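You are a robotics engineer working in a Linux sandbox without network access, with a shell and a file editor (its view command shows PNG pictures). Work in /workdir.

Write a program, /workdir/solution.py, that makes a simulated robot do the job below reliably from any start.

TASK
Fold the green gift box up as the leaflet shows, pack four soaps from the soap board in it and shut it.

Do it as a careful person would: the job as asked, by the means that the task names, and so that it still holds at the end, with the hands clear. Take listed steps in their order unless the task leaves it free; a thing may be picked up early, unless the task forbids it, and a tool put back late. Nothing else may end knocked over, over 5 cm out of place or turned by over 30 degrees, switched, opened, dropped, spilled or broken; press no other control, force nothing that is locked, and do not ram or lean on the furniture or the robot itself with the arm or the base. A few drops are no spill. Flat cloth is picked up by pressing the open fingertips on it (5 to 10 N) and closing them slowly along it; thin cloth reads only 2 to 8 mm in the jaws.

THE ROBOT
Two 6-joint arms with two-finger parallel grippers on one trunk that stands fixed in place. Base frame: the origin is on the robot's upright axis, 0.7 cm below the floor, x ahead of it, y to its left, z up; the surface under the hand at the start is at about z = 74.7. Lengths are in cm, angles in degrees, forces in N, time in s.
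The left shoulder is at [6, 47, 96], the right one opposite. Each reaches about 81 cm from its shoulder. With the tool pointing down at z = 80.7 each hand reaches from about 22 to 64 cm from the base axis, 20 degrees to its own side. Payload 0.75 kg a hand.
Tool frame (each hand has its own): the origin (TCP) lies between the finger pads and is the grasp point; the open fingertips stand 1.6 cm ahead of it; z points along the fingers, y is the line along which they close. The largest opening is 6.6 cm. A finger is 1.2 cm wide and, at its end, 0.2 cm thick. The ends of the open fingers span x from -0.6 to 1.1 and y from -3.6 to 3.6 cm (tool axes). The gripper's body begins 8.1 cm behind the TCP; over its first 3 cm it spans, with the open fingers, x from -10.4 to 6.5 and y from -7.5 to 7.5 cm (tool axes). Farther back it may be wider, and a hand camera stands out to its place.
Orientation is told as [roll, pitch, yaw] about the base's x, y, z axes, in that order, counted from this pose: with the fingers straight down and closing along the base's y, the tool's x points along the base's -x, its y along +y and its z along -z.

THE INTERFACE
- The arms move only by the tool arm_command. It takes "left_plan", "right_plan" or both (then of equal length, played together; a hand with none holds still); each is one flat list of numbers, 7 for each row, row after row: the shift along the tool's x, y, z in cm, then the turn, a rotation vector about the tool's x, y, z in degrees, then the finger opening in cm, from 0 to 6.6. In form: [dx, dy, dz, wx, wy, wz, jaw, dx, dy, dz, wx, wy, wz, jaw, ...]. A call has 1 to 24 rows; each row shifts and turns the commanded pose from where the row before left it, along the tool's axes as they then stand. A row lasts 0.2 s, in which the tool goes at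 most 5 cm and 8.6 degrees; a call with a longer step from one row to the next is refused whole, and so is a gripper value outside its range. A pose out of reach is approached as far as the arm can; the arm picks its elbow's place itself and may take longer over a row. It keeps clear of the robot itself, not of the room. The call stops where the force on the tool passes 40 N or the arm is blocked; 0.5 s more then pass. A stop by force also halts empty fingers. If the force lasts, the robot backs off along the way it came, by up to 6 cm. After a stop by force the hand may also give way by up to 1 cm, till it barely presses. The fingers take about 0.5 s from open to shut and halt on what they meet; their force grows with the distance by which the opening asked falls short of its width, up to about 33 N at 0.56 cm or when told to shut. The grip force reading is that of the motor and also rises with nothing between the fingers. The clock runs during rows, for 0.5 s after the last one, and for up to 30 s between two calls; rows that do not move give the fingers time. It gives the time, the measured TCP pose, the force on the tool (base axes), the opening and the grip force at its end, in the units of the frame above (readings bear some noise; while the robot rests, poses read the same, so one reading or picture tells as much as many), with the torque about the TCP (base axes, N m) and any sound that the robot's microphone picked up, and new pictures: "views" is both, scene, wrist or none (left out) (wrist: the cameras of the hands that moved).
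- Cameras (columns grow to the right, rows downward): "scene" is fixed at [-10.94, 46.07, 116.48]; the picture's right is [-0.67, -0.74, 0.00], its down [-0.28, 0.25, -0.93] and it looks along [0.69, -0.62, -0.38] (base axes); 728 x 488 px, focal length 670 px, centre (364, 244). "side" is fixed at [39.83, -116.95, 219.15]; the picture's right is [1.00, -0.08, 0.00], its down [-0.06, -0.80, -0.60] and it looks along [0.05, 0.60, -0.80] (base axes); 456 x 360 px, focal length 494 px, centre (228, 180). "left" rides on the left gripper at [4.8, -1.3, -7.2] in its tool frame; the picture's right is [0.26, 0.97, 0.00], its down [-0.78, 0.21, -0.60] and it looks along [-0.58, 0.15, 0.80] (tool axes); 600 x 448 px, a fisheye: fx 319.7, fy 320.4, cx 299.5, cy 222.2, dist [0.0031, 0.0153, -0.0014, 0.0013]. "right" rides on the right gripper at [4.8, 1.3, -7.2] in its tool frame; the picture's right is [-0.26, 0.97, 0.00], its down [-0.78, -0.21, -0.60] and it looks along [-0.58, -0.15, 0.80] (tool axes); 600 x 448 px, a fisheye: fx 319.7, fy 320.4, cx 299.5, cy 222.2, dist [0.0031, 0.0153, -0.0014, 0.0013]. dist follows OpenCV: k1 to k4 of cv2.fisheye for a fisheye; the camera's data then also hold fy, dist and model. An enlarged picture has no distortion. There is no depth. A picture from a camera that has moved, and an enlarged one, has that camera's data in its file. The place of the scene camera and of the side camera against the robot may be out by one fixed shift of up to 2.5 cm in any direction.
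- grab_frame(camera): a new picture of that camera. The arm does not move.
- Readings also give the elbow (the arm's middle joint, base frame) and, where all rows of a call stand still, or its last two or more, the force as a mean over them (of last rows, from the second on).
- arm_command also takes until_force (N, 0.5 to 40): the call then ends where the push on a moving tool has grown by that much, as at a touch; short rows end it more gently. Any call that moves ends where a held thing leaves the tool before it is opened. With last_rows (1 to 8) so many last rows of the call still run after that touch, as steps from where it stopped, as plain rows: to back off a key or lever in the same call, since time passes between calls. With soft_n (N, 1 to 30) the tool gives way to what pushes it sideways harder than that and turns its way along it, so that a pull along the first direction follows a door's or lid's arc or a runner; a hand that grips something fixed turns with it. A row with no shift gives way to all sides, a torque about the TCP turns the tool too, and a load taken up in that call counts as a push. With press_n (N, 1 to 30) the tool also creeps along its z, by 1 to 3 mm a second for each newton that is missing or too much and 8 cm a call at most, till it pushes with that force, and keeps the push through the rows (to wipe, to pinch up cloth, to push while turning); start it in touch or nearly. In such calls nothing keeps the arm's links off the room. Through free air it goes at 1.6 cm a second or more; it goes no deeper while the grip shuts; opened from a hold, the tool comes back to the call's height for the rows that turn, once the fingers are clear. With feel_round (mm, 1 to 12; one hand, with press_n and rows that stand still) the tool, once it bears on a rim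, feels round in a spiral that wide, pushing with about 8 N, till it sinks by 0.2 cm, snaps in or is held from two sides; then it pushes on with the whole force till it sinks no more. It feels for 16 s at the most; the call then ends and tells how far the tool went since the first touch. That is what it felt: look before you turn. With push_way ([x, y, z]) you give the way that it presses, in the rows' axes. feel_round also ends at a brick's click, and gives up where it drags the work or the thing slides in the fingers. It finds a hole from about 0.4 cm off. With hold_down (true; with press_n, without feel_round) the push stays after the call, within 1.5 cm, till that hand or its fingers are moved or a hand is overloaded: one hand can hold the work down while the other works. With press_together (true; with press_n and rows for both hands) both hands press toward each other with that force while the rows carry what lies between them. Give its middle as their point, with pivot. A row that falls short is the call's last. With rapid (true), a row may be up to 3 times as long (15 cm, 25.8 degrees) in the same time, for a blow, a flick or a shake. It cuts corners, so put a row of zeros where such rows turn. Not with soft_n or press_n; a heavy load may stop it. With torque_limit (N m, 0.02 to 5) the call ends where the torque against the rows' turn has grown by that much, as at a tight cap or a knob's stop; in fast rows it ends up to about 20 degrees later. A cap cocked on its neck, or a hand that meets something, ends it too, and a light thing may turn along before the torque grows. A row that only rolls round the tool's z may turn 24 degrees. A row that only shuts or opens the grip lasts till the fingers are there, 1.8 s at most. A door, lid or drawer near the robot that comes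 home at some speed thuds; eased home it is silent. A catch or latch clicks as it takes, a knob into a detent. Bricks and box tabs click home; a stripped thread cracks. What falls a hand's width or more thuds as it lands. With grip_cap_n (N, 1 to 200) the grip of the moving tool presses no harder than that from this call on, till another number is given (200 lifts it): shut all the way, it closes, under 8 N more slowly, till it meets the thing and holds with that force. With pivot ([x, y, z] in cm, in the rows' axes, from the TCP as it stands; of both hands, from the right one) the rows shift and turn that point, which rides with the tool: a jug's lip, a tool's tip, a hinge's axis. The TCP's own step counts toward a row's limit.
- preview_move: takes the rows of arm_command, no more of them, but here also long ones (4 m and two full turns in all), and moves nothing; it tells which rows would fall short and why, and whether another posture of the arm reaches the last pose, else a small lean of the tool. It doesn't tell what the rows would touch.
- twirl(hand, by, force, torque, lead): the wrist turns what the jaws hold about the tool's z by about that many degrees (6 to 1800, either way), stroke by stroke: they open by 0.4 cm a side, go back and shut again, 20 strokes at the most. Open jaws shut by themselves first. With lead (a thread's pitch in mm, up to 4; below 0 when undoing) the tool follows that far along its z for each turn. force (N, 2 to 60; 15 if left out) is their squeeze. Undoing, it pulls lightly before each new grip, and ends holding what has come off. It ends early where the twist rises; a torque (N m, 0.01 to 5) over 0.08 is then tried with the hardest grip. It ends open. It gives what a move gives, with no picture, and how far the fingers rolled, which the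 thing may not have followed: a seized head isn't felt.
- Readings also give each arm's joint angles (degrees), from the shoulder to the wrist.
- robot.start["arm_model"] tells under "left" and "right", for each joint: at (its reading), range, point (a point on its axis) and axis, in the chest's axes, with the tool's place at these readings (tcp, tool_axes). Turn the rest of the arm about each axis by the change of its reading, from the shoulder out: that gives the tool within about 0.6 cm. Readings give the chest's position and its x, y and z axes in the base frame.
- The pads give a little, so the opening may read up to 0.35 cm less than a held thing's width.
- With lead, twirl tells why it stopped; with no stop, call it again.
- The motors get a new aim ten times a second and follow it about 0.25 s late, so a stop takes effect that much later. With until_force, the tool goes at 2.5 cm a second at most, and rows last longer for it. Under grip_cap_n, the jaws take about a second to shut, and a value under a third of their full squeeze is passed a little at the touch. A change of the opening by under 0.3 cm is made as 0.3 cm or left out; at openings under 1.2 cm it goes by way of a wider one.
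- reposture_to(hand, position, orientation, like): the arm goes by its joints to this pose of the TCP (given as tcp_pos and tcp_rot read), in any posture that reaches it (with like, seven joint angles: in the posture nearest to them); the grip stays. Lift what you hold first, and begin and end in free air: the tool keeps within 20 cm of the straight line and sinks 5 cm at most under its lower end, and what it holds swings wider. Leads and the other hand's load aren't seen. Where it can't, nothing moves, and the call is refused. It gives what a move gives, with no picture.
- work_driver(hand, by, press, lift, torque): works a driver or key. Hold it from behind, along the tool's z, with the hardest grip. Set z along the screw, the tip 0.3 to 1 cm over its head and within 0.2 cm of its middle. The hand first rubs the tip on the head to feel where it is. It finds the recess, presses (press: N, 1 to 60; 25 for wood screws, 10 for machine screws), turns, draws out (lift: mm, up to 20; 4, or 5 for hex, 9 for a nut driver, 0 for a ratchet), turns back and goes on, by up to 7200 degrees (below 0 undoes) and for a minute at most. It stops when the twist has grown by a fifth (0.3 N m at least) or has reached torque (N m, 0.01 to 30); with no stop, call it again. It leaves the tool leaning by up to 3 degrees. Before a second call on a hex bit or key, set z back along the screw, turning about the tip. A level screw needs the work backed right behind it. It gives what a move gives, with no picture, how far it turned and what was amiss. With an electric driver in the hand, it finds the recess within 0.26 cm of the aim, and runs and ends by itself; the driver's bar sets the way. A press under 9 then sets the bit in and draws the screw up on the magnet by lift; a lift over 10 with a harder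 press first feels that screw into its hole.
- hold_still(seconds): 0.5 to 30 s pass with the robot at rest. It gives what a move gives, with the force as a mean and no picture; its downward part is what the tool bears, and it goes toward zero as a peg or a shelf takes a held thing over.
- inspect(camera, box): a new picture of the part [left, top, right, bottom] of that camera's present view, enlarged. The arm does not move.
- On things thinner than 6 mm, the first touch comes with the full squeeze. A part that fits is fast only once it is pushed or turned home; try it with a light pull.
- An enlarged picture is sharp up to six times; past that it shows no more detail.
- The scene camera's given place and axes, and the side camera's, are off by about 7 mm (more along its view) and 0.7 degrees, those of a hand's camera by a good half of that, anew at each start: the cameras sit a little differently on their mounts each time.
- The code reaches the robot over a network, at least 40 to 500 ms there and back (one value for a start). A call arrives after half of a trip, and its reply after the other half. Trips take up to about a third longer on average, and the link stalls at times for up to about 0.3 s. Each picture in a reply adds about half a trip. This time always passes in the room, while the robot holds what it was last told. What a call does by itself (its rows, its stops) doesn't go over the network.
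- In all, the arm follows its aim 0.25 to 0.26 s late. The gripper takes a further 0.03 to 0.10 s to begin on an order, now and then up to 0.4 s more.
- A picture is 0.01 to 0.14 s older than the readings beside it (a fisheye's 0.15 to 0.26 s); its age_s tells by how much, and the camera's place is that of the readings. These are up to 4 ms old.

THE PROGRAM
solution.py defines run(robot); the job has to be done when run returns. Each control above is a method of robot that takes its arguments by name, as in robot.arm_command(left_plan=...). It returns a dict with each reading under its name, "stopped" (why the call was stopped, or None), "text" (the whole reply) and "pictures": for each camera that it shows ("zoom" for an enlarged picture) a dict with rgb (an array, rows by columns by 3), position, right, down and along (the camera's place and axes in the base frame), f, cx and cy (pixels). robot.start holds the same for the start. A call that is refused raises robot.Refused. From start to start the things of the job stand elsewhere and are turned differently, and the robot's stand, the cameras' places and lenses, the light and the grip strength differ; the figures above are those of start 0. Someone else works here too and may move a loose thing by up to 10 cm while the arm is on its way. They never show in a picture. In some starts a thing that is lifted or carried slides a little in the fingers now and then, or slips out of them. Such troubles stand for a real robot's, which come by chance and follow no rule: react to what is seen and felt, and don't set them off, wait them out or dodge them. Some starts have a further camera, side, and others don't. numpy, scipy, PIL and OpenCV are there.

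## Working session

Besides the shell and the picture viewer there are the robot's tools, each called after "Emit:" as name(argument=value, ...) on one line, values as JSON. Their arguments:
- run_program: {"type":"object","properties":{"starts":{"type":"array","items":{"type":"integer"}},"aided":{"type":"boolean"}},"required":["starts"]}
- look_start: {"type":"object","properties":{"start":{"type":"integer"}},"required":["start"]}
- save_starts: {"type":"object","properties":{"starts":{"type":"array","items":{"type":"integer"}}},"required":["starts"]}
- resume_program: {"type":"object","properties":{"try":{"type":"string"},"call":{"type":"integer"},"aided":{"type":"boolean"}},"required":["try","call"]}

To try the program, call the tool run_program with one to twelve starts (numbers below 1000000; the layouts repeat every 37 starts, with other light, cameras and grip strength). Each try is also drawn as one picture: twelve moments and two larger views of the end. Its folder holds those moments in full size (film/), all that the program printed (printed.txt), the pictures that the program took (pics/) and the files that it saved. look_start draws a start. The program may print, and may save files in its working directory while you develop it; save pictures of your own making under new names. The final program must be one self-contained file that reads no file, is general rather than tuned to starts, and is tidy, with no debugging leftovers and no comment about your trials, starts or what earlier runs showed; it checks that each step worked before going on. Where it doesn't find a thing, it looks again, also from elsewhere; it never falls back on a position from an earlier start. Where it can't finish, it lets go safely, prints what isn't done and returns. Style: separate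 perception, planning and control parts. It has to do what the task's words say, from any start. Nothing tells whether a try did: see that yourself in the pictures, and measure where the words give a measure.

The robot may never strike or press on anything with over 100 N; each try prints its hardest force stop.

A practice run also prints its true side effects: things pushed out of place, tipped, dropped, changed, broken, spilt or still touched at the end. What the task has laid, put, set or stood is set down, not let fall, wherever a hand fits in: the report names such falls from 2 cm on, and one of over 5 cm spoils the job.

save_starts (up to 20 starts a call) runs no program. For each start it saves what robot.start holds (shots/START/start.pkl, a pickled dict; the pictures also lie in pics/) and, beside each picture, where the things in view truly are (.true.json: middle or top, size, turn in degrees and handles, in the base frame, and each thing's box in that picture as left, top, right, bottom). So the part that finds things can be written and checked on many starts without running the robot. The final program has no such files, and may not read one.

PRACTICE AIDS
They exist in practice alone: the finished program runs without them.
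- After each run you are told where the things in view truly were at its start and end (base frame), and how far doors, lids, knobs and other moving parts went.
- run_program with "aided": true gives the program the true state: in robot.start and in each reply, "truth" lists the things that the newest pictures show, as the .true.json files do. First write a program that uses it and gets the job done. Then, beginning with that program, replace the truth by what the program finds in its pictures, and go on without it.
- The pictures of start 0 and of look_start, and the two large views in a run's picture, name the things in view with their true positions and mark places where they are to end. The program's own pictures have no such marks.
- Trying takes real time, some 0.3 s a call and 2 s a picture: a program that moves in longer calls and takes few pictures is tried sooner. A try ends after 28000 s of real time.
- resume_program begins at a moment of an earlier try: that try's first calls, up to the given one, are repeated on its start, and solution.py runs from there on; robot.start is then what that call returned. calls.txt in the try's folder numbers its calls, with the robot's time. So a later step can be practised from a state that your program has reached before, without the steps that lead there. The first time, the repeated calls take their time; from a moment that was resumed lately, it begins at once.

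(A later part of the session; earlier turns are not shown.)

```bash
cd /workdir && cat src/10_geometry.py src/20_box.py
```

```text
import numpy as np
import cv2
from scipy.ndimage import map_coordinates
from scipy.spatial.transform import Rotation

# ======================================================================================
# Geometry (cm and degrees; a pose is a 4 x 4 matrix)
# ======================================================================================

EX, EY, EZ = np.eye(3)
DOWN = np.diag([-1.0, 1.0, -1.0])
HANDS = ("left", "right")


def sind(a):
    return np.sin(np.radians(a))


def cosd(a):
    return np.cos(np.radians(a))


def atand(y, x):
    return np.degrees(np.arctan2(y, x))


def wrap(a):
    return (a + 180.0) % 360.0 - 180.0


def length(v):
    return np.linalg.norm(v, axis=-1)


def unit(v):
    v = np.asarray(v, float)
    return v / (length(v)[..., None] + 1e-12)


def turn(vector):
    """Rotation matrix of a rotation vector."""
    x, y, z = np.radians(vector)
    angle = (x * x + y * y + z * z) ** 0.5 + 1e-12
    k = np.array([[0, -z, y], [z, 0, -x], [-y, x, 0]]) / angle
    return np.eye(3) + np.sin(angle) * k + (1 - np.cos(angle)) * k @ k


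def turn_vector(rotation):
    return Rotation.from_matrix(rotation).as_rotvec(degrees=True)


def pose(rotation=None, place=(0, 0, 0)):
    T = np.eye(4)
    if rotation is not None:
        T[:3, :3] = rotation
    T[:3, 3] = place
    return T


def shift(x=0.0, y=0.0, z=0.0):
    return pose(None, (x, y, z))


def flat_pose(x, y, yaw, z=0.0):
    return pose(turn(EZ * yaw), (x, y, z))


def yaw_of(T):
    return atand(T[1, 0], T[0, 0])


def about(point, vector):
    """The rigid motion that turns by a rotation vector about a point."""
    R = turn(vector)
    return pose(R, np.asarray(point) - R @ point)


def inverse(T):
    return pose(T[:3, :3].T, -T[:3, :3].T @ T[:3, 3])


def apply(T, points):
    return np.asarray(points, float) @ T[:3, :3].T + T[:3, 3]


def blend(A, B, t):
    R = A[:3, :3] @ turn(turn_vector(A[:3, :3].T @ B[:3, :3]) * t)
    return pose(R, A[:3, 3] * (1 - t) + B[:3, 3] * t)


def separation(A, B):
    """Distance and angle between two poses."""
    cosine = (np.trace(A[:3, :3].T @ B[:3, :3]) - 1) / 2
    return length(A[:3, 3] - B[:3, 3]), np.degrees(np.arccos(np.clip(cosine, -1, 1)))


class Kinematics:
    """One six-joint arm. Joint angles are counted as for the right arm."""

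    JOINTS = [0, 1, 3, 4, 5, 6]

    def __init__(self, start, hand):
        model = start["arm_model"][hand]
        points = np.array(model["point"])
        self.sign = np.array([1, 1, 1, 1, 1, 1] if hand == "right" else [-1, 1, 1, -1, 1, -1])
        self.limits = np.sort(np.array(model["range"])[self.JOINTS] * self.sign[:, None])
        self.shoulder = points[1] + np.round(start["chest position"], 1)
        upper = points[3] - points[1]
        self.upper = length(upper)
        self.fore = length(points[5] - points[3])
        self.hand = length(points[5] - model["tcp"])
        heading = model["at"][0] * self.sign[0]
        self.crook = atand(upper @ turn(EZ * heading)[:, 0], upper[2]) - model["at"][1]

    def links(self, q):
        """Tool pose, elbow, wrist and the six joint axes."""
        waist = turn(EZ * q[0])
        lean = q[1] + self.crook
        elbow = self.shoulder + waist @ [sind(lean), 0, cosd(lean)] * self.upper
        fore = waist @ turn(EY * (q[1] + q[2]))
        wrist = elbow + fore[:, 2] * self.fore
        rolled = fore @ turn(EZ * q[3])
        tool = rolled @ turn(EY * q[4]) @ turn(EZ * q[5])
        axes = np.array([EZ, waist[:, 1], waist[:, 1], fore[:, 2], rolled[:, 1], tool[:, 2]])
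        return pose(tool, wrist + tool[:, 2] * self.hand), elbow, wrist, axes

    def forward(self, q):
        return self.links(q)[0]

    def jacobian(self, q):
        """Shift of the TCP and turn of the tool for one degree of each joint."""
        T, elbow, wrist, axes = self.links(q)
        centres = np.array([self.shoulder, self.shoulder, elbow, wrist, wrist, wrist])
        return np.c_[np.radians(np.cross(axes, T[:3, 3] - centres)), axes].T

    def solve(self, T, near=None):
        """Joint angles for a pose (the arm stretched towards it, where it is too far)."""
        d = T[:3, 3] - T[:3, 2] * self.hand - self.shoulder
        reach = min(length(d), self.upper + self.fore - 1e-6)
        cosine = (reach ** 2 - self.upper ** 2 - self.fore ** 2) / (2 * self.upper * self.fore)
        bend = np.degrees(np.arccos(np.clip(cosine, -1, 1)))
        lean = atand(length(d[:2]), d[2]) - atand(self.fore * sind(bend), self.upper + self.fore * cosd(bend))
        heading = atand(d[1], d[0])
        W = (turn(EZ * heading) @ turn(EY * (lean + bend))).T @ T[:3, :3]
        roll = atand(W[1, 2], W[0, 2])
        pitch = atand(np.hypot(W[0, 2], W[1, 2]), W[2, 2])
        spin = atand(W[2, 1], -W[2, 0])
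        if near is not None and abs(wrap(roll - near[3])) > 90:
            roll, pitch, spin = wrap(roll + 180), -pitch, wrap(spin + 180)
        return np.array([heading, lean - self.crook, bend + self.crook, roll, pitch, spin])


# ======================================================================================
# The gift box: panels and creases, as they lie in the flat blank
# ======================================================================================
# The box's frame is in the middle of its floor: x runs along the front wall, y towards it.

CARD = 0.3
SIDE_X, EAR_Y, FRONT_Y, WALL = 9.65, 7.82, 8.15, 5.52
INNER_Y, WING_X, FLAP_Y = 14.33, 9.15, -29.0
SOAP = np.array([6.8, 4.4, 2.0])


class Panel:
    """A convex piece of card, hinged to its parent. Its cut edge is an open polyline."""

    def __init__(self, name, parent, pivot, outward, corners, cuts=None):
        self.name, self.parent = name, parent
        self.pivot, self.outward = np.r_[pivot, 0.0], np.r_[outward, 0.0]
        self.axis = np.cross(self.outward, EZ)
        self.corners = np.array(corners, float)
        self.middle = self.corners.mean(0)
        self.normals = self._normals(self.corners, np.roll(self.corners, -1, 0))
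        self.bounds = (self.normals * self.corners).sum(1)
        self.cuts = [np.array(c, float) for c in ([corners] if cuts is None else cuts)]

    def _normals(self, starts, ends):
        normals = unit(ends - starts)[:, ::-1] * [1, -1]
        return normals * np.sign(((starts - self.middle) * normals).sum())

    def outside(self, points):
        """How far points of the panel's plane lie outside its outline."""
        return (points[..., :2] @ self.normals.T - self.bounds).max(-1)

    def rim(self, step):
        """Points along the cut edges and the crease, with their outward directions."""
        points, normals = [], []
        for line in self.cuts + ([self.corners[[-1, 0]]] if self.parent else []):
            for a, b, normal in zip(line, line[1:], self._normals(line[:-1], line[1:])):
                count = int(length(b - a) / step - 0.5)
                points += list(np.linspace(a, b, count + 2)[1:-1])
                normals += [normal] * count
        return np.reshape(points, (-1, 2)), np.reshape(normals, (-1, 2))

    def surface(self, step):
        """Points spread over the panel."""
        low, high = self.corners.min(0) + 0.25, self.corners.max(0) - 0.25
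        axes = [np.linspace(a, b, int((b - a) / step + 1.7)) for a, b in zip(low, high)]
        points = np.stack(np.meshgrid(*axes, [0.0]), -1).reshape(-1, 3)
        return points[self.outside(points) < 0.1]


def make_panels():
    def strip(name, parent, y0, y1, half):
        corners = [(half, y0), (half, y1), (-half, y1), (-half, y0)]
        return Panel(name, parent, (0, y0), (0, np.sign(y1 - y0)), corners, [corners[:2], corners[2:]])

    def mirrored(half):
        return half + [(-x, y) for x, y in half[::-1]]

    top = FRONT_Y + WALL
    inner = [(9.36, INNER_Y), (9.08, 19.68)]
    tabs = [(6.95, 19.68), (6.95, 19.98), (3.8, 19.98), (3.8, 19.68)]
    panels = [
        Panel("floor", None, (0, 0), (0, 1), mirrored([(SIDE_X, -FRONT_Y), (SIDE_X, FRONT_Y)]), []),
        strip("front", "floor", FRONT_Y, top, 9.8),
        strip("top", "front", top, INNER_Y, 9.4),
        Panel("inner", "top", (0, INNER_Y), (0, 1), mirrored(inner), [mirrored(inner + tabs)]),
        strip("back", "floor", -FRONT_Y, -top, 9.6),
        Panel("lid", "back", (0, -top), (0, -1), mirrored([(WING_X, -top), (WING_X, FLAP_Y)]), []),
        Panel("flap", "lid", (0, FLAP_Y), (0, -1), mirrored([(8.62, FLAP_Y), (7.48, -33.5)]))]
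    side = np.array([(SIDE_X, -7.85), (15.11, -7.85), (15.11, 7.85), (SIDE_X, 7.85)])
    ear = np.array([(9.97, EAR_Y), (9.97, 13.82), (13.91, 13.82), (14.92, 11.82), (14.92, EAR_Y)])
    wing = np.array([(WING_X, -14.3), (9.9, -14.42), (10.9, -14.95), (11.86, -16.0), (12.88, -17.6),
                     (13.79, -19.45), (13.79, -26.4), (WING_X, -28.2)])
    for s in (-1, 1):
        panels.append(Panel(("side", s), "floor", (s * SIDE_X, 0), (s, 0), side * [s, 1]))
        panels.append(Panel(("wing", s), "lid", (s * WING_X, -22.9), (s, 0), wing * [s, 1]))
        panels += [Panel(("ear", s, t), ("side", s), (s * 12.45, t * EAR_Y), (0, t), ear * [s, t]) for t in (-1, 1)]
    return {p.name: p for p in panels}


PANELS = make_panels()
CREASES = [name for name in PANELS if name != "floor"]


def lineage(name):
    """The creases between the floor and a panel."""
    return [] if name == "floor" else [name] + lineage(PANELS[name].parent)


class Box:
    """Where the box is and how far each crease is folded."""

    def __init__(self, frame, folds=None):
        self.frame = frame
        self.folds = {**dict.fromkeys(CREASES, 0.0), **(folds or {})}
        self.poses = {"floor": frame}
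        for name in CREASES:
            p = PANELS[name]
            self.poses[name] = self.poses[p.parent] @ about(p.pivot, p.axis * self.folds[name])

    def folded(self, folds):
        return Box(self.frame, {**self.folds, **folds})

    def placed(self, frame):
        return Box(frame, self.folds)

    def surface(self, step, names=PANELS):
        return np.vstack([apply(self.poses[name], PANELS[name].surface(step)) for name in names])

    def hides(self, points, eye):
        """Which points the card hides from an eye."""
        hidden = np.zeros(len(points), bool)
        for name, T in self.poses.items():
            local, viewer = apply(inverse(T), points), apply(inverse(T), eye)
            share = local[:, 2] / (local[:, 2] - viewer[2] + 1e-9)
            crossing = local + share[:, None] * (viewer - local)
            hidden |= (share > 0) & (share < 1) & (PANELS[name].outside(crossing) < 0.15)
        return hidden
```

```bash
cd /workdir && cat src/30_vision.py src/50_arm.py
```

```text
# ======================================================================================
# Perception: cameras
# ======================================================================================

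class Camera:
    """A camera's mount, with the corrections that calibration has found.

    The first six corrections shift and turn the camera on its mount; the last six are
    the offsets of the joint encoders of the arm that carries it.
    """

    def __init__(self, picture, arm=None):
        axes = np.array([picture[k] for k in ("right", "down", "along")]).T
        given = pose(Rotation.from_matrix(axes).as_matrix(), picture["position"])
        self.arm = arm
        self.mount = inverse(arm.reading) @ given if arm else given
        self.correction = np.zeros(12)
        self.doubt = np.array([0.3] * 6 + [0.7, 0.5, 0.5, 2.5, 2.5, 2.5] if arm else [1.5] * 3 + [0.6] * 9)

    def on_mount(self):
        return self.mount @ pose(turn(self.correction[3:6]), self.correction[:3])

    def correct(self, correction):
        self.correction = correction
        if self.arm:
            self.arm.offset = correction[6:]


class View:
    """One picture, with the lens and the place from which it was taken."""

    def __init__(self, camera, picture):
        self.camera = camera
        self.joints = camera.arm.joints.copy() if camera.arm else None
        self.focal = np.array([picture["f"], picture.get("fy", picture["f"])])
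        self.size = np.array(picture["rgb"].shape[1::-1])
        self.dist = picture["dist"] if picture.get("model") == "fisheye" else None
        self.centre = np.array([picture["cx"], picture["cy"]]) - (0.5 if self.dist is None else 0)
        self.rgb = cv2.GaussianBlur(np.asarray(picture["rgb"], np.float32), (0, 0), 0.8)

    @property
    def pose(self):
        arm = self.camera.arm
        return (arm.kin.forward(self.joints + arm.offset) if arm else np.eye(4)) @ self.camera.on_mount()

    def _radius(self, angle):
        return angle * np.polyval([*self.dist[::-1], 1], angle ** 2)

    def project(self, points):
        local = apply(inverse(self.pose), points)
        if self.dist is None:
            return self.centre + self.focal * local[..., :2] / np.maximum(local[..., 2:], 1e-3)
        angle = np.arctan2(length(local[..., :2]), local[..., 2])
        return self.centre + self.focal * unit(local[..., :2]) * self._radius(angle)[..., None]

    def shows(self, pixels, margin=2):
        inside = ((pixels > margin) & (pixels < self.size - 1 - margin)).all(-1)
        return inside & (length((pixels - self.centre) / self.focal) < 1.08)

    def colours(self, pixels):
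        flat = np.asarray(pixels, np.float32).reshape(-1, 2)
        grid = np.resize(flat, (len(flat) // 1024 + 1, 1024, 2))
        found = cv2.remap(self.rgb, grid, None, cv2.INTER_LINEAR).reshape(-1, 3)[:len(flat)]
        return found.reshape(*pixels.shape[:-1], 3) * self.shows(pixels)[..., None]

    def sensitivity(self, points, slopes):
        """How measures with these slopes at these points change with the camera's corrections."""
        T = self.pose
        columns = np.zeros((len(points), 12))
        columns[:, :3] = slopes @ T[:3, :3]
        columns[:, 3:6] = np.radians(np.cross(points - T[:3, 3], slopes)) @ T[:3, :3]
        if self.camera.arm:
            kin, q = self.camera.arm.kin, self.joints + self.camera.arm.offset
            levers = np.radians(np.cross(points - kin.forward(q)[:3, 3], slopes))
            columns[:, 6:] = np.c_[slopes, levers] @ kin.jacobian(q)
        return -columns


def is_green(rgb):
    r, g, b = np.moveaxis(rgb, -1, 0)
    return (g - r > 0.1 * (g + r + 30)) & (g - b > 0.04 * (g + b))


def is_dark(rgb):
    """The robot's own parts, or nothing seen."""
    return (rgb.max(-1) < 75) & ~is_green(rgb)


# ======================================================================================
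# Perception: the box
# ======================================================================================

def search_box(views, box, centre, span, turns):
    """The place within a span of a centre at which the box covers most green, and its score."""
    points = box.placed(np.eye(4)).surface(2.5)
    levels, level_of = np.unique(np.round(points[:, 2] / 1.5), return_inverse=True)
    extent = int(span + 38)
    cells = np.arange(-extent, extent + 1.0)
    grid = np.stack(np.meshgrid(cells + centre[0], cells + centre[1], levels * 1.5 + centre[2], indexing="ij"), -1)
    votes, seen = np.zeros(grid.shape[:3]), np.full(grid.shape[:3], 0.3)
    for view in views:
        rgb = view.colours(view.project(grid))
        votes += np.where(is_green(rgb), 1.0, -1.0) * ~is_dark(rgb)
        seen += ~is_dark(rgb)
    votes /= seen
    steps = np.arange(-int(span), int(span) + 1) + extent
    best = -np.inf, None
    for yaw in turns:
        offsets = np.round(points @ turn(EZ * yaw).T).astype(int)
        score = sum(votes[steps[0] + x:steps[-1] + x + 1, steps[0] + y:steps[-1] + y + 1, level]
                    for (x, y, _), level in zip(offsets, level_of)) / len(points)
        i, j = np.unravel_index(score.argmax(), score.shape)
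        if score[i, j] > best[0]:
            best = score[i, j], flat_pose(*grid[steps[i], steps[j], 0, :2], yaw, centre[2])
    return box.placed(best[1]), best[0]


RIMS = {name: panel.rim(0.5) for name, panel in PANELS.items()}
RIM_CREASES = np.vstack([np.tile([c in lineage(name) for c in CREASES], (len(RIMS[name][0]), 1)) for name in PANELS])


def find_steps(view, pixels, ways, reach):
    """How far along each way from each pixel the green ends, where it clearly does."""
    along = np.arange(-reach - 2.5, reach + 2.6, 0.5)
    rgb = view.colours(pixels[:, None] + ways[:, None] * along[:, None])
    green, tint = is_green(rgb), rgb[..., 1] - rgb[..., 0]
    beyond = rgb[:, 10:]
    plain = ~green[:, 10:] & (~is_dark(beyond) | (beyond[..., 0] > 1.35 * beyond[..., 2] + 3))
    drop = (tint[:, 4:-6] - tint[:, 6:-4]) * (green[:, :-10] & plain)
    along = along[5:-5]
    peak = np.clip((drop * (1 - 0.5 * np.abs(along) / reach)).argmax(1), 1, len(along) - 2)
    before, at, after = (drop[np.arange(len(peak)), peak + k] for k in (-1, 0, 1))
    found = (at > 3) & (at >= np.maximum(before, after)) & (np.minimum(before, after) > 0)
    return along[peak] + 0.25 * (before - after) / np.minimum(before - 2 * at + after, -1e-6), found


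def edge_equations(view, box, reach):
    """Misses of the box's edges in a view (pixels), and their change with box and camera."""
    eye = view.pose[:3, 3]
    points, outward, tangents = [], [], []
    for name, T in box.poses.items():
        places, normals = RIMS[name]
        face = np.sign((eye - T[:3, 3]) @ T[:3, 2]) * CARD / 2
        points.append(apply(T, np.c_[places, np.full(len(places), face)]))
        outward.append(normals @ T[:3, :2].T)
        tangents.append(np.cross(T[:3, 2], outward[-1]))
    points, outward, tangents = np.vstack(points), np.vstack(outward), np.vstack(tangents)
    pixels = view.project(points)
    motion = np.stack([view.project(points + 0.01 * e) - pixels for e in np.eye(3)], -1) / 0.01
    ways = unit(np.einsum("nij,nj->ni", motion, tangents))[:, ::-1] * [1, -1]
    slopes = np.einsum("ni,nij->nj", ways, motion)
    facing = (slopes * outward).sum(1)
    ways, slopes = ways * np.sign(facing)[:, None], slopes * np.sign(facing)[:, None]
    misses, found = find_steps(view, pixels, ways, reach)
    found &= view.shows(pixels) & (np.abs(facing) > 1.5) & ~box.hides(points, eye)
    points, slopes = points[found], slopes[found]
    pivots = [(box.frame[:3, 3], EZ)] + [(apply(box.poses[c], PANELS[c].pivot), box.poses[c][:3, :3] @ PANELS[c].axis)
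                                         for c in CREASES]
    turning = np.radians(np.array([np.cross(points - pivot, slopes) @ axis for pivot, axis in pivots]).T)
    turning[:, 1:] *= RIM_CREASES[found]
    return misses[found], np.c_[slopes, turning], view.sensitivity(points, slopes)


def fit_box(views, box, loose=None, calibrate=False, reaches=(40, 25, 14, 8, 4, 3)):
    """Fit the box's edges to the views.

    loose tells by how many degrees each crease may be off. With calibrate, the table's
    height and the cameras' corrections are fitted as well. Gives the box, the doubt that
    is left (x, y, z, yaw, creases) and the number of edge points that agree with it.
    """
    cameras = list({id(v.camera): v.camera for v in views}.values())
    first = np.r_[box.frame[:3, 3], yaw_of(box.frame), [box.folds[c] for c in CREASES]]
    doubt = np.r_[3, 3, 1.0 if calibrate else 1e-3, 10, [(loose or {}).get(c, 1e-3) for c in CREASES]]
    count = len(first)
    state = np.r_[first, np.ravel([c.correction if calibrate else np.zeros(12) for c in cameras])]
    first = np.r_[first, np.zeros(12 * len(cameras))]
    doubt = np.r_[doubt, np.ravel([c.doubt * (1 if calibrate else 0.05) for c in cameras])]
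    for reach in reaches:
        normal, pull, support = np.diag(doubt ** -2.0), (first - state) / doubt ** 2, 0
        for view in views:
            scale = reach if view.camera.arm else max(2.5, reach / 2)
            misses, by_box, by_camera = edge_equations(view, box, scale)
            own = count + 12 * cameras.index(view.camera) + np.arange(12)
            if not calibrate:
                misses = misses - by_camera @ state[own]
            J = np.zeros((len(misses), len(state)))
            J[:, :count], J[:, own] = by_box, by_camera
            weights = 1 / (1 + (4 * misses / scale) ** 2) ** 1.5 / (0.3 * scale) ** 2
            normal += J.T @ (J * weights[:, None])
            pull += J.T @ (misses * weights)
            support += int((np.abs(misses) < 1.5).sum())
        state = state + np.linalg.solve(normal, pull)
        box = Box(flat_pose(*state[:2], state[3], state[2]), dict(zip(CREASES, state[4:count])))
        if calibrate:
            for camera, correction in zip(cameras, state[count:].reshape(-1, 12)):
                camera.correct(correction)
    return box, np.sqrt(np.diag(np.linalg.inv(normal)))[:count], support


# ======================================================================================
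# Control: the arms
# ======================================================================================

class Arm:
    """Turns true tool poses into rows, allowing for encoder offsets, sag and friction.

    A joint trails its command by a fixed play against its last motion. A Kalman filter
    learns that play, the sag and the error of the assumed commanded pose from free moves.
    """

    PLAY = np.array([0.2, 1.15, 0.3, 0.13, 0.32, 0.25])
    SAG = np.array([0.0, 0.55, 0.3, 0.0, 0.0, 0.0])
    STIFFNESS = np.array([2.5, 7.0, 4.5, 1.2, 2.0, 0.6])
    NOISE = np.array([0.07, 0.17, 0.17, 0.12, 0.17, 0.2])

    def __init__(self, start, hand):
        self.hand = hand
        self.kin = Kinematics(start, hand)
        self.offset = np.zeros(6)
        self.read(start)
        self.aim = self.joints.copy()
        self.jaw = float(np.clip(self.gap, 0, 6.6))
        self.heading = np.zeros(6)
        self.commanded = self.kin.forward(self.joints - self.SAG)
        self.anchor = self.commanded[:3, 3].copy()
        self.state = np.r_[np.zeros(6), self.PLAY, self.SAG]
        self.spread = np.diag(np.r_[[0.2] * 6, self.PLAY * 0.25, 0.05, 0.3, 0.2, 0.1, 0.1, 0.1] ** 2)

    def read(self, reply):
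        name = self.hand + "_"
        R = Rotation.from_euler("xyz", reply[name + "tcp_rot"], degrees=True).as_matrix() @ DOWN
        self.reading = pose(R, reply[name + "tcp_pos"])
        q = np.array(reply[name + "joint angles"])[Kinematics.JOINTS] * self.kin.sign
        J = self.kin.jacobian(q)[:3]
        miss = self.reading[:3, 3] - self.kin.forward(q)[:3, 3]
        self.joints = q + J.T @ np.linalg.solve(J @ J.T + 0.01 * np.eye(3), miss)
        self.gap = reply[name + "finger_gap"]
        self.force = np.array(reply[name + "wrist_force"])

    @property
    def pose(self):
        """Where the tool truly is."""
        return self.kin.forward(self.joints + self.offset)

    @property
    def goal(self):
        """The true pose that the tool was last sent to."""
        return self.kin.forward(self.aim + self.offset)

    def _lag_model(self, q):
        arm = self.kin.forward(q)[:3, 3] - self.anchor
        carry = np.eye(6)
        carry[:3, 3:] = np.radians(np.cross(np.eye(3), arm)).T
        J = self.kin.jacobian(q)
        to_joints = np.linalg.solve(J.T @ J + 1e-3 * np.eye(6), J.T)
        return np.c_[to_joints @ carry, -np.diag(self.heading), np.eye(6)]

    def row(self, q_true, jaw, wrench):
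        """The row that brings the joints to these true angles, pushing with a wrench (N, N cm)."""
        q = q_true - self.offset
        J = self.kin.jacobian(q)
        strain = (np.degrees(wrench[:3] @ J[:3]) + wrench[3:] @ J[3:]) / 100 / self.STIFFNESS
        self.heading = np.clip(self.heading + (q - self.aim) / 0.12, -1, 1)
        self.heading = np.clip(self.heading + 2 * strain / (0.25 + 0.25 * self.PLAY), -1, 1)
        self.aim, self.jaw = q, float(np.clip(jaw, 0, 6.6))
        step = inverse(self.commanded) @ self.kin.forward(q + strain - self._lag_model(q) @ self.state)
        move, spin = step[:3, 3], turn_vector(step[:3, :3])
        move = move * min(1, 4.95 / (length(move) + 1e-9))
        spin = spin * min(1, 8.55 / (length(spin) + 1e-9))
        self.commanded = self.commanded @ pose(turn(spin), move)
        return [float(x) for x in (*move, *spin, self.jaw)]

    def learn(self):
        """Update the lag model after a move that ended in free air."""
        H = self._lag_model(self.aim)
        noise = self.NOISE + self.PLAY * (1 - np.abs(self.heading))
        self.spread += np.diag(np.r_[[0] * 12, self.NOISE * 0.15] ** 2)
        gain = self.spread @ H.T @ np.linalg.inv(H @ self.spread @ H.T + np.diag(noise ** 2))
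        self.state += gain @ np.clip(self.joints - self.aim, -4 * noise, 4 * noise)
        self.spread -= gain @ H @ self.spread

    def resynchronise(self):
        """After a stop the commanded pose is known only roughly: start from the readings."""
        self.aim = self.joints.copy()
        self.heading[:] = 0
        self.state[:6] = 0
        self.commanded = self.kin.forward(self.joints - self.state[12:])
        self.anchor = self.commanded[:3, 3].copy()
        self.spread[:6, :] = self.spread[:, :6] = 0
        self.spread[:6, :6] = np.eye(6)
```

```bash
cd /workdir && cat dev/x.py dev/s.py dev/e.py dev/load.py
```

```text
import pickle,builtins
np.set_printoptions(precision=2,suppress=True,linewidth=200)
_log=open('log.txt','w')
def print(*a): builtins.print(*a,file=_log,flush=True)
def keep(r,name): pickle.dump(r,open(name+'.pkl','wb'))
def tr(r):
    o=[]
    for t in r.get('truth',[]):
        if t['name']=='green gift box': o.insert(0,f"box{t['centre']} {t['yaw']%360-180} t{t['tilt']}")
        elif 'now' in t and abs(t['now'])>=1: o.append(''.join(w[0] for w in t['name'].split()[3:])+'=%d'%t['now'])
    return ' '.join(o[:1]+sorted(o[1:]))
def true_box(r):
    th={t['name'][15:]:t for t in r['truth'] if t['name'].startswith('green')}
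    M={'back wall':(0,-8.16),'right side':(-9.65,0),'left side':(9.65,0),'front wall':(0,8.15)}
    A=np.array([M[k] for k in M if k in th]+[(0,0)]);Bq=np.array([th[k]['pivot'][:2] for k in M if k in th]+[th['']['centre'][:2]])
    a=A-A.mean(0);b=Bq-Bq.mean(0);an=atand((a[:,0]*b[:,1]-a[:,1]*b[:,0]).sum(),(a*b).sum())
    return flat_pose(*(Bq.mean(0)-turn(EZ*an)[:2,:2]@A.mean(0)),an,(np.mean(th['']['foot_top_z'])+th['']['centre'][2])/2)
class Bot:
    def __init__(s,robot):
        s.robot=robot;s.r=robot.start;s.n=0
        s.a={h:Arm(s.r,h) for h in HANDS}
        s.cam={k:Camera(p,s.a.get(k)) for k,p in s.r['pictures'].items()};s.cams={k:{a:b for a,b in p.items() if a!='rgb'} for k,p in s.r['pictures'].items()};s.W=np.eye(4)
    def save(s):
        pickle.dump((s.n,{h:{k:v for k,v in a.__dict__.items() if k!='kin'} for h,a in s.a.items()},{k:(c.mount,c.correction,c.doubt) for k,c in s.cam.items()},s.cams,s.W),open('st%03d.pkl'%s.n,'wb'))
    def load(s,run,n):
        s.n,d,cs,s.cams,s.W=pickle.load(open('/workdir/runs/%s/st%03d.pkl'%(run,n),'rb'))
        for h in d: s.a[h].__dict__.update(d[h])
        for k in cs:
            c=s.cam[k]=Camera.__new__(Camera);c.arm=s.a.get(k);c.mount,c.correction,c.doubt=cs[k]
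        return s
    def views(s): return [View(s.cam[k],p) for k,p in s.r['pictures'].items()]
    def B(s): return s.W@true_box(s.r)
    def park(s,h,jaw=6.6): return (pose(turn(EZ*(-20 if h=='left' else 20))@DOWN,[34,32 if h=='left' else -32,100]),jaw)
    def calibrate(s):
        V=s.views();box,sc=search_box(V,Box(np.eye(4)),[42,0,74.2],45,np.arange(0,360,4.));rng=np.random.default_rng(0);s.quiet=1
        for h,o in (('right','left'),('left','right')):
            s.go(**{o:s.park(o)});a=s.a[h];qs=[]
            while len(qs)<10:
                q=rng.uniform([-90,-20,20,-50,25,-120],[90,60,120,50,110,120]);T,e,w,_=a.kin.links(q);C=T@s.cam[h].mount
                d=(box.frame[2,3]-C[2,3])/C[2,2];p=apply(inverse(box.frame),C[:3,3]+d*C[:3,2]);t=apply(inverse(box.frame),T[:3,3])
                if 15<d<35 and abs(p[0])<10 and -25<p[1]<15 and t[2]>9 and t[0]<8 and w[0]<box.frame[0,3]+8 and T[0,3]>28 and w[0]>22 and w[2]>95 and T[2,2]<-.55: qs.append(q)
            for q in sorted(qs,key=lambda q:q[5]):
                q0=a.aim+a.offset
                s.go(**{h:[(a.kin.forward(q0+(q-q0)*k),6.6) for k in (.25,.5,.75,1,1,1)]},views='wrist');V+=s.views()
        s.go(left=s.park('left'))
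        box,dbt,n=fit_box(V,box,calibrate=True,reaches=(50,40,30,20,12,8,4,3,3));s.W=box.frame@inverse(true_box(s.r));s.quiet=0
        print('CAL',s.n,n,box.frame[:3,3]-true_box(s.r)[:3,3],yaw_of(s.W),s.cam['left'].correction,s.cam['right'].correction);s.save()
    def zoom(s,P,rad=20,cam='scene'):
        p=s.cams[cam];d=np.array(P)-p['position'];z=d@p['along'];x=p['cx']+p['f']*(d@p['right'])/z;y=p['cy']+p['f']*(d@p['down'])/z;r=p['f']*rad/z
        s.r=s.robot.inspect(camera=cam,box=[int(max(0,x-r)),int(max(0,y-r*.67)),int(min(2*p['cx'],x+r)),int(min(2*p['cy'],y+r*.67))]);s.n+=1;s.save()
    def go(s,left=None,right=None,v=2.5,w=6.,views=None,tag='',free=True,**kw):
        paths={h:p if isinstance(p,list) else [p] for h,p in (('left',left),('right',right)) if p is not None}
        rows={h:[] for h in paths}
        for i in range(max(map(len,paths.values()))):
            n=1
            for h,p in paths.items():
                d,a=separation(s.a[h].goal,p[min(i,len(p)-1)][0]);n=max(n,int(np.ceil(d/v)),int(np.ceil(a/w)))
            for h,p in paths.items():
                T,j,*f=p[min(i,len(p)-1)];a=s.a[h];A=a.goal;j0=a.jaw;f=f[0] if f else np.zeros(6);f0=getattr(a,'f',np.zeros(6));a.f=f
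                for k in range(1,n+1): rows[h].append(a.row(a.kin.solve(blend(A,T,k/n),a.aim+a.offset),j0+(j-j0)*k/n,f0+(f-f0)*k/n))
        N=len(next(iter(rows.values())))
        for i in range(0,N,24):
            args={h+'_plan':[x for r in rows[h][i:i+24] for x in r] for h in rows}
            if views and i+24>=N: args['views']=views
            s.r=s.robot.arm_command(**args,**kw); s.n+=1
            odd=[l for l in s.r['text'].split('\n') if not l.startswith(('left_','right_','chest','clock','truth','stops so far')) and 'joints allow' not in l and 'picture' not in l]
            if odd: print('  !!',[l[:200] for l in odd])
            if s.r['stopped']: break
        for h in HANDS: s.a[h].read(s.r)
        for h in rows:
            a=s.a[h]
            if tag or not getattr(s,'quiet',0): print(s.n,tag,h[0],'e',a.pose[:3,3]-a.goal[:3,3],'er',turn_vector(a.pose[:3,:3]@a.goal[:3,:3].T).round(1),'F',a.force.round(0),'gap',a.gap,s.r[h+'_finger_force'],tr(s.r))
            if s.r['stopped'] or 'out of reach' in s.r['text']: a.resynchronise()
            elif free: a.learn()
        s.save()
        if views: keep(s.r,'r%03d'%s.n)
        if 'out of reach' in s.r['text'] and not getattr(s,'lax',0): raise SystemExit
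        return s.r
def tipat(R,p,side=0,jaw=0.): return (pose(R,np.array(p)-R@[.25,side*jaw/2,1.6]),jaw)
def setup4(robot):
    b=Bot(robot); b.a['right'].offset=np.array([-0.69,0.08,-0.3,1.37,2.28,-2.47])
    b.cams=pickle.load(open('/workdir/shots/4/start.pkl','rb'))['pictures']
    return b,shift(-.58,.18,.14)@true_box(robot.start)
def tool(lean_dir,lean,yaw):
    "wrist leans toward heading lean_dir by lean; yaw: heading of tool -x"
    return turn(np.cross(EZ,[cosd(lean_dir),sind(lean_dir),0])*lean)@turn(EZ*yaw)@DOWN
def ang(r,n):
    return ([t['now'] for t in r['truth'] if t['name']=='green gift box '+n]+[0])[0]

def at(R,p,side=0,jaw=0.,F=(0,0,0)):
    lever=R@[.25,side*jaw/2,1.6];return pose(R,np.array(p)-lever),jaw,np.r_[F,np.cross(lever,F)]
NAMES={('side',-1):'right side',('side',1):'left side',('wing',-1):'right lid wing',('wing',1):'left lid wing','flap':'lid flap','inner':'inner wall','top':'wall top','front':'front wall','back':'back wall','lid':'lid'}
for s_ in (-1,1):
    for t_ in (-1,1): NAMES['ear',s_,t_]=('left' if s_>0 else 'right')+(' front' if t_>0 else ' back')+' ear'
def tbox(b): return Box(b.B(),{k:ang(b.r,v) for k,v in NAMES.items()})
def ready(b,h,Rs,p):
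    a=b.a[h];return min(Rs,key=lambda R:abs(a.kin.solve(pose(R,p))[5]))
def drag(b,x,y,yaw,h='right',p=(0,-5)):
    a=b.a[h];B=b.B();G=flat_pose(x,y,yaw,B[2,3]);d=unit(G[:3,3]-B[:3,3])
    Q=lambda B,dz=0,F=(0,0,0):at(B[:3,:3]@DOWN,apply(B,[*p,.1+dz]),0,6.6,F)
    b.go(**{h:[(shift(0,0,6)@a.goal,6.6),Q(B,10),Q(B,1.2)]})
    b.go(**{h:[Q(B),Q(B,0,-10*EZ),Q(B,0,-10*EZ+3*d),Q(G,0,-10*EZ+3*d),Q(G,0,-10*EZ+3*d),Q(G,0,-10*EZ),Q(G,0,-10*EZ),Q(G,8)]},v=1,tag='drag')
def ratchet(b,name,t1=45,along=0,lean=0,last=True):
    a=b.a['right'];box=tbox(b);B=box.frame;p=PANELS[name];w=((p.corners-p.pivot[:2])@p.outward[:2]).max();th=box.folds[name]
    n=B[:3,:3]@p.outward;ax=np.cross(n,EZ);H=apply(B,p.pivot+p.axis*along+[0,0,.1]);first=th<5
    R0=ready(b,'right',[turn(n*lean)@np.c_[np.cross(s*n,-EZ),s*n,-EZ] for s in (1,-1)],H);side=-np.sign(R0[:,1]@n)
    d=min(6.25-w*cosd(th),1.8);t0=-2.4 if first else -1;P,cap=(22,9) if first else (12,5)
    if first: t1=32
    h=w*sind(th-t0)-d*sind(t0);rel=lambda t:np.degrees(np.arcsin(min(1,(h+d*sind(t))/w)));gap=lambda t:w*cosd(rel(t))+d*cosd(t)
    def Q(t,j,dz=0,f=0,jc=None,d=d):
        T,_,W=at(turn(ax*t)@R0,H-n*d+EZ*(dz+.6*abs(sind(lean))),side,j,-EZ*f);return T,(j if jc is None else jc),W
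    j0=min(6.6,gap(t0)+.8)
    b.go(right=[(shift(0,0,max(0,B[2,3]+11-a.goal[2,3]))@a.goal,6.6),Q(t0,j0,9)]);b.go(right=Q(t0,j0,1.2))
    b.go(right=[Q(t0,j0),Q(t0,j0,0,P)],free=False)
    b.go(right=[Q(t0,gap(t0),0,P),Q(t0,gap(t0),0,P,gap(t0)-.8)],free=False,grip_cap_n=cap)
    b.go(right=[Q(t,gap(t),0,P,max(0,gap(t)-1)) for t in np.linspace(t0,t1,8)[1:]],free=False,tag='%s %d rel%d'%(name,th,rel(t1)),w=8)
    done=rel(t1)>48 and last
    if done:
        b.go(right=[Q(t1,gap(t1),.3,0,gap(t1)),Q(t1,2,.5,0,d=1.2),Q(t1,.3,.8,0,0,d=1.1),Q(t1,.3,.8,0,0,d=1.1)],free=False,tag='shut',grip_cap_n=20,v=.4)
        b.go(right=[Q(t,.3,1.3*cosd(t)-.1,0,0,d=1.3*sind(t)+.15) for t in np.linspace(t1,-5,8)],free=False,w=8)
        b.go(right=[(a.goal,3),(a.goal,3),(shift(0,0,7)@a.goal,3)],tag='rest',views='wrist')
    else:
        b.go(right=[Q(t1,gap(t1)+.2,0,5),Q(t1,gap(t1)+.3,0,3),Q(t1-20,j0,.1),Q(t1-25,j0,1),Q(10,j0,7)],tag='rest',views='wrist')
    return done
def fold(b,name,**k):
    for i in range(6):
        if ratchet(b,name,**k): return

def lt(B,lean,head=90,roll=0):
    "left tool leaning toward heading (box frame), jaw axis in the lean plane"
    return B[:3,:3]@tool(head,lean,head-90+roll)
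def pin_left(b,p,P=12,lean=42):
    B=b.B();R=lt(B,lean,105);Q=lambda dz,f=0:at(R,apply(B,[*p,.25+dz]),0,0,-EZ*f)
    b.go(left=[Q(12),Q(1.5)]);b.go(left=[Q(0),Q(0,P)],free=False,tag='pin')
def up(b,h,dz=8,j=None,**k):
    a=b.a[h];j=a.jaw if j is None else j;b.go(**{h:[(a.goal,j),(shift(0,0,dz)@a.goal,j)]},**k)
def ear(b,s,t,top=134):
    a=b.a['right'];box=tbox(b);name=('ear',s,t)
    def Q(th,j,flip,out=0):
        T=box.folded({name:th,('side',s):max(box.folds['side',s],min(88,box.folds['side',s]+th/4))}).poses[name];z=-s*EX;y=flip*EZ
        return at(T[:3,:3]@np.c_[np.cross(y,z),y,z],apply(T,[s*(12.6+out),t*11.3,0]),0,j)
    flip=min((1,-1),key=lambda f:max(abs(a.kin.solve(Q(th,0,f)[0])[5]) for th in range(0,140,10)))
    b.go(right=[(shift(0,0,max(0,box.frame[2,3]+12-a.goal[2,3]))@a.goal,3),Q(0,3,flip,7)],w=8);b.go(right=Q(0,3,flip));b.go(right=Q(0,0,flip),grip_cap_n=15,free=False)
    b.go(right=[Q(th,0,flip) for th in np.linspace(0,top,19)],w=8.2,free=False,tag=str(name))
    b.go(right=[Q(th,0,flip) for th in np.linspace(top,80,8)]+[Q(80,2.5,flip)]*2+[Q(80,2.5,flip,8)],w=8.2,tag='rest',views='wrist')
def run(robot):
    b=Bot(robot).load('024_start4',57);b.quiet=1
    drag(b,42,-17,0,p=(-2,-8))
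    fold(b,('side',-1))
    pin_left(b,(0,17))
    for s,t in ((1,-1),(-1,-1),(1,1),(-1,1)): ear(b,s,t)
    up(b,'left',15);b.zoom(b.B()[:3,3],20)
import glob,pickle,json,sys,time
for f in sorted(glob.glob('/workdir/src/*.py')): exec(compile(open(f).read(),f,'exec'))
np.set_printoptions(precision=2,suppress=True,linewidth=200)
def draw(view,box,col=(255,0,255),S=1):
    im=np.ascontiguousarray(cv2.resize(view.rgb.astype('u1'),None,fx=S,fy=S)[...,::-1])
    for n,T in box.poses.items():
        P=apply(T,np.c_[RIMS[n][0],np.zeros(len(RIMS[n][0]))]+[0,0,np.sign((view.pose[:3,3]-T[:3,3])@T[:3,2])*.15])
        for q in view.project(P[~box.hides(P,view.pose[:3,3])]):
            if abs(q).max()<2000: cv2.circle(im,tuple(np.round((q+.5)*S-.5).astype(int).tolist()),1,col,-1)
    return im
def sheet(ims,cols,w=500,out='/workdir/pics/m.png'):
    ims=[cv2.resize(i,(w,w*3//4),interpolation=cv2.INTER_AREA) for i in ims]
    while len(ims)%cols: ims.append(0*ims[0])
    cv2.imwrite(out,np.vstack([np.hstack(ims[i:i+cols]) for i in range(0,len(ims),cols)]))
```

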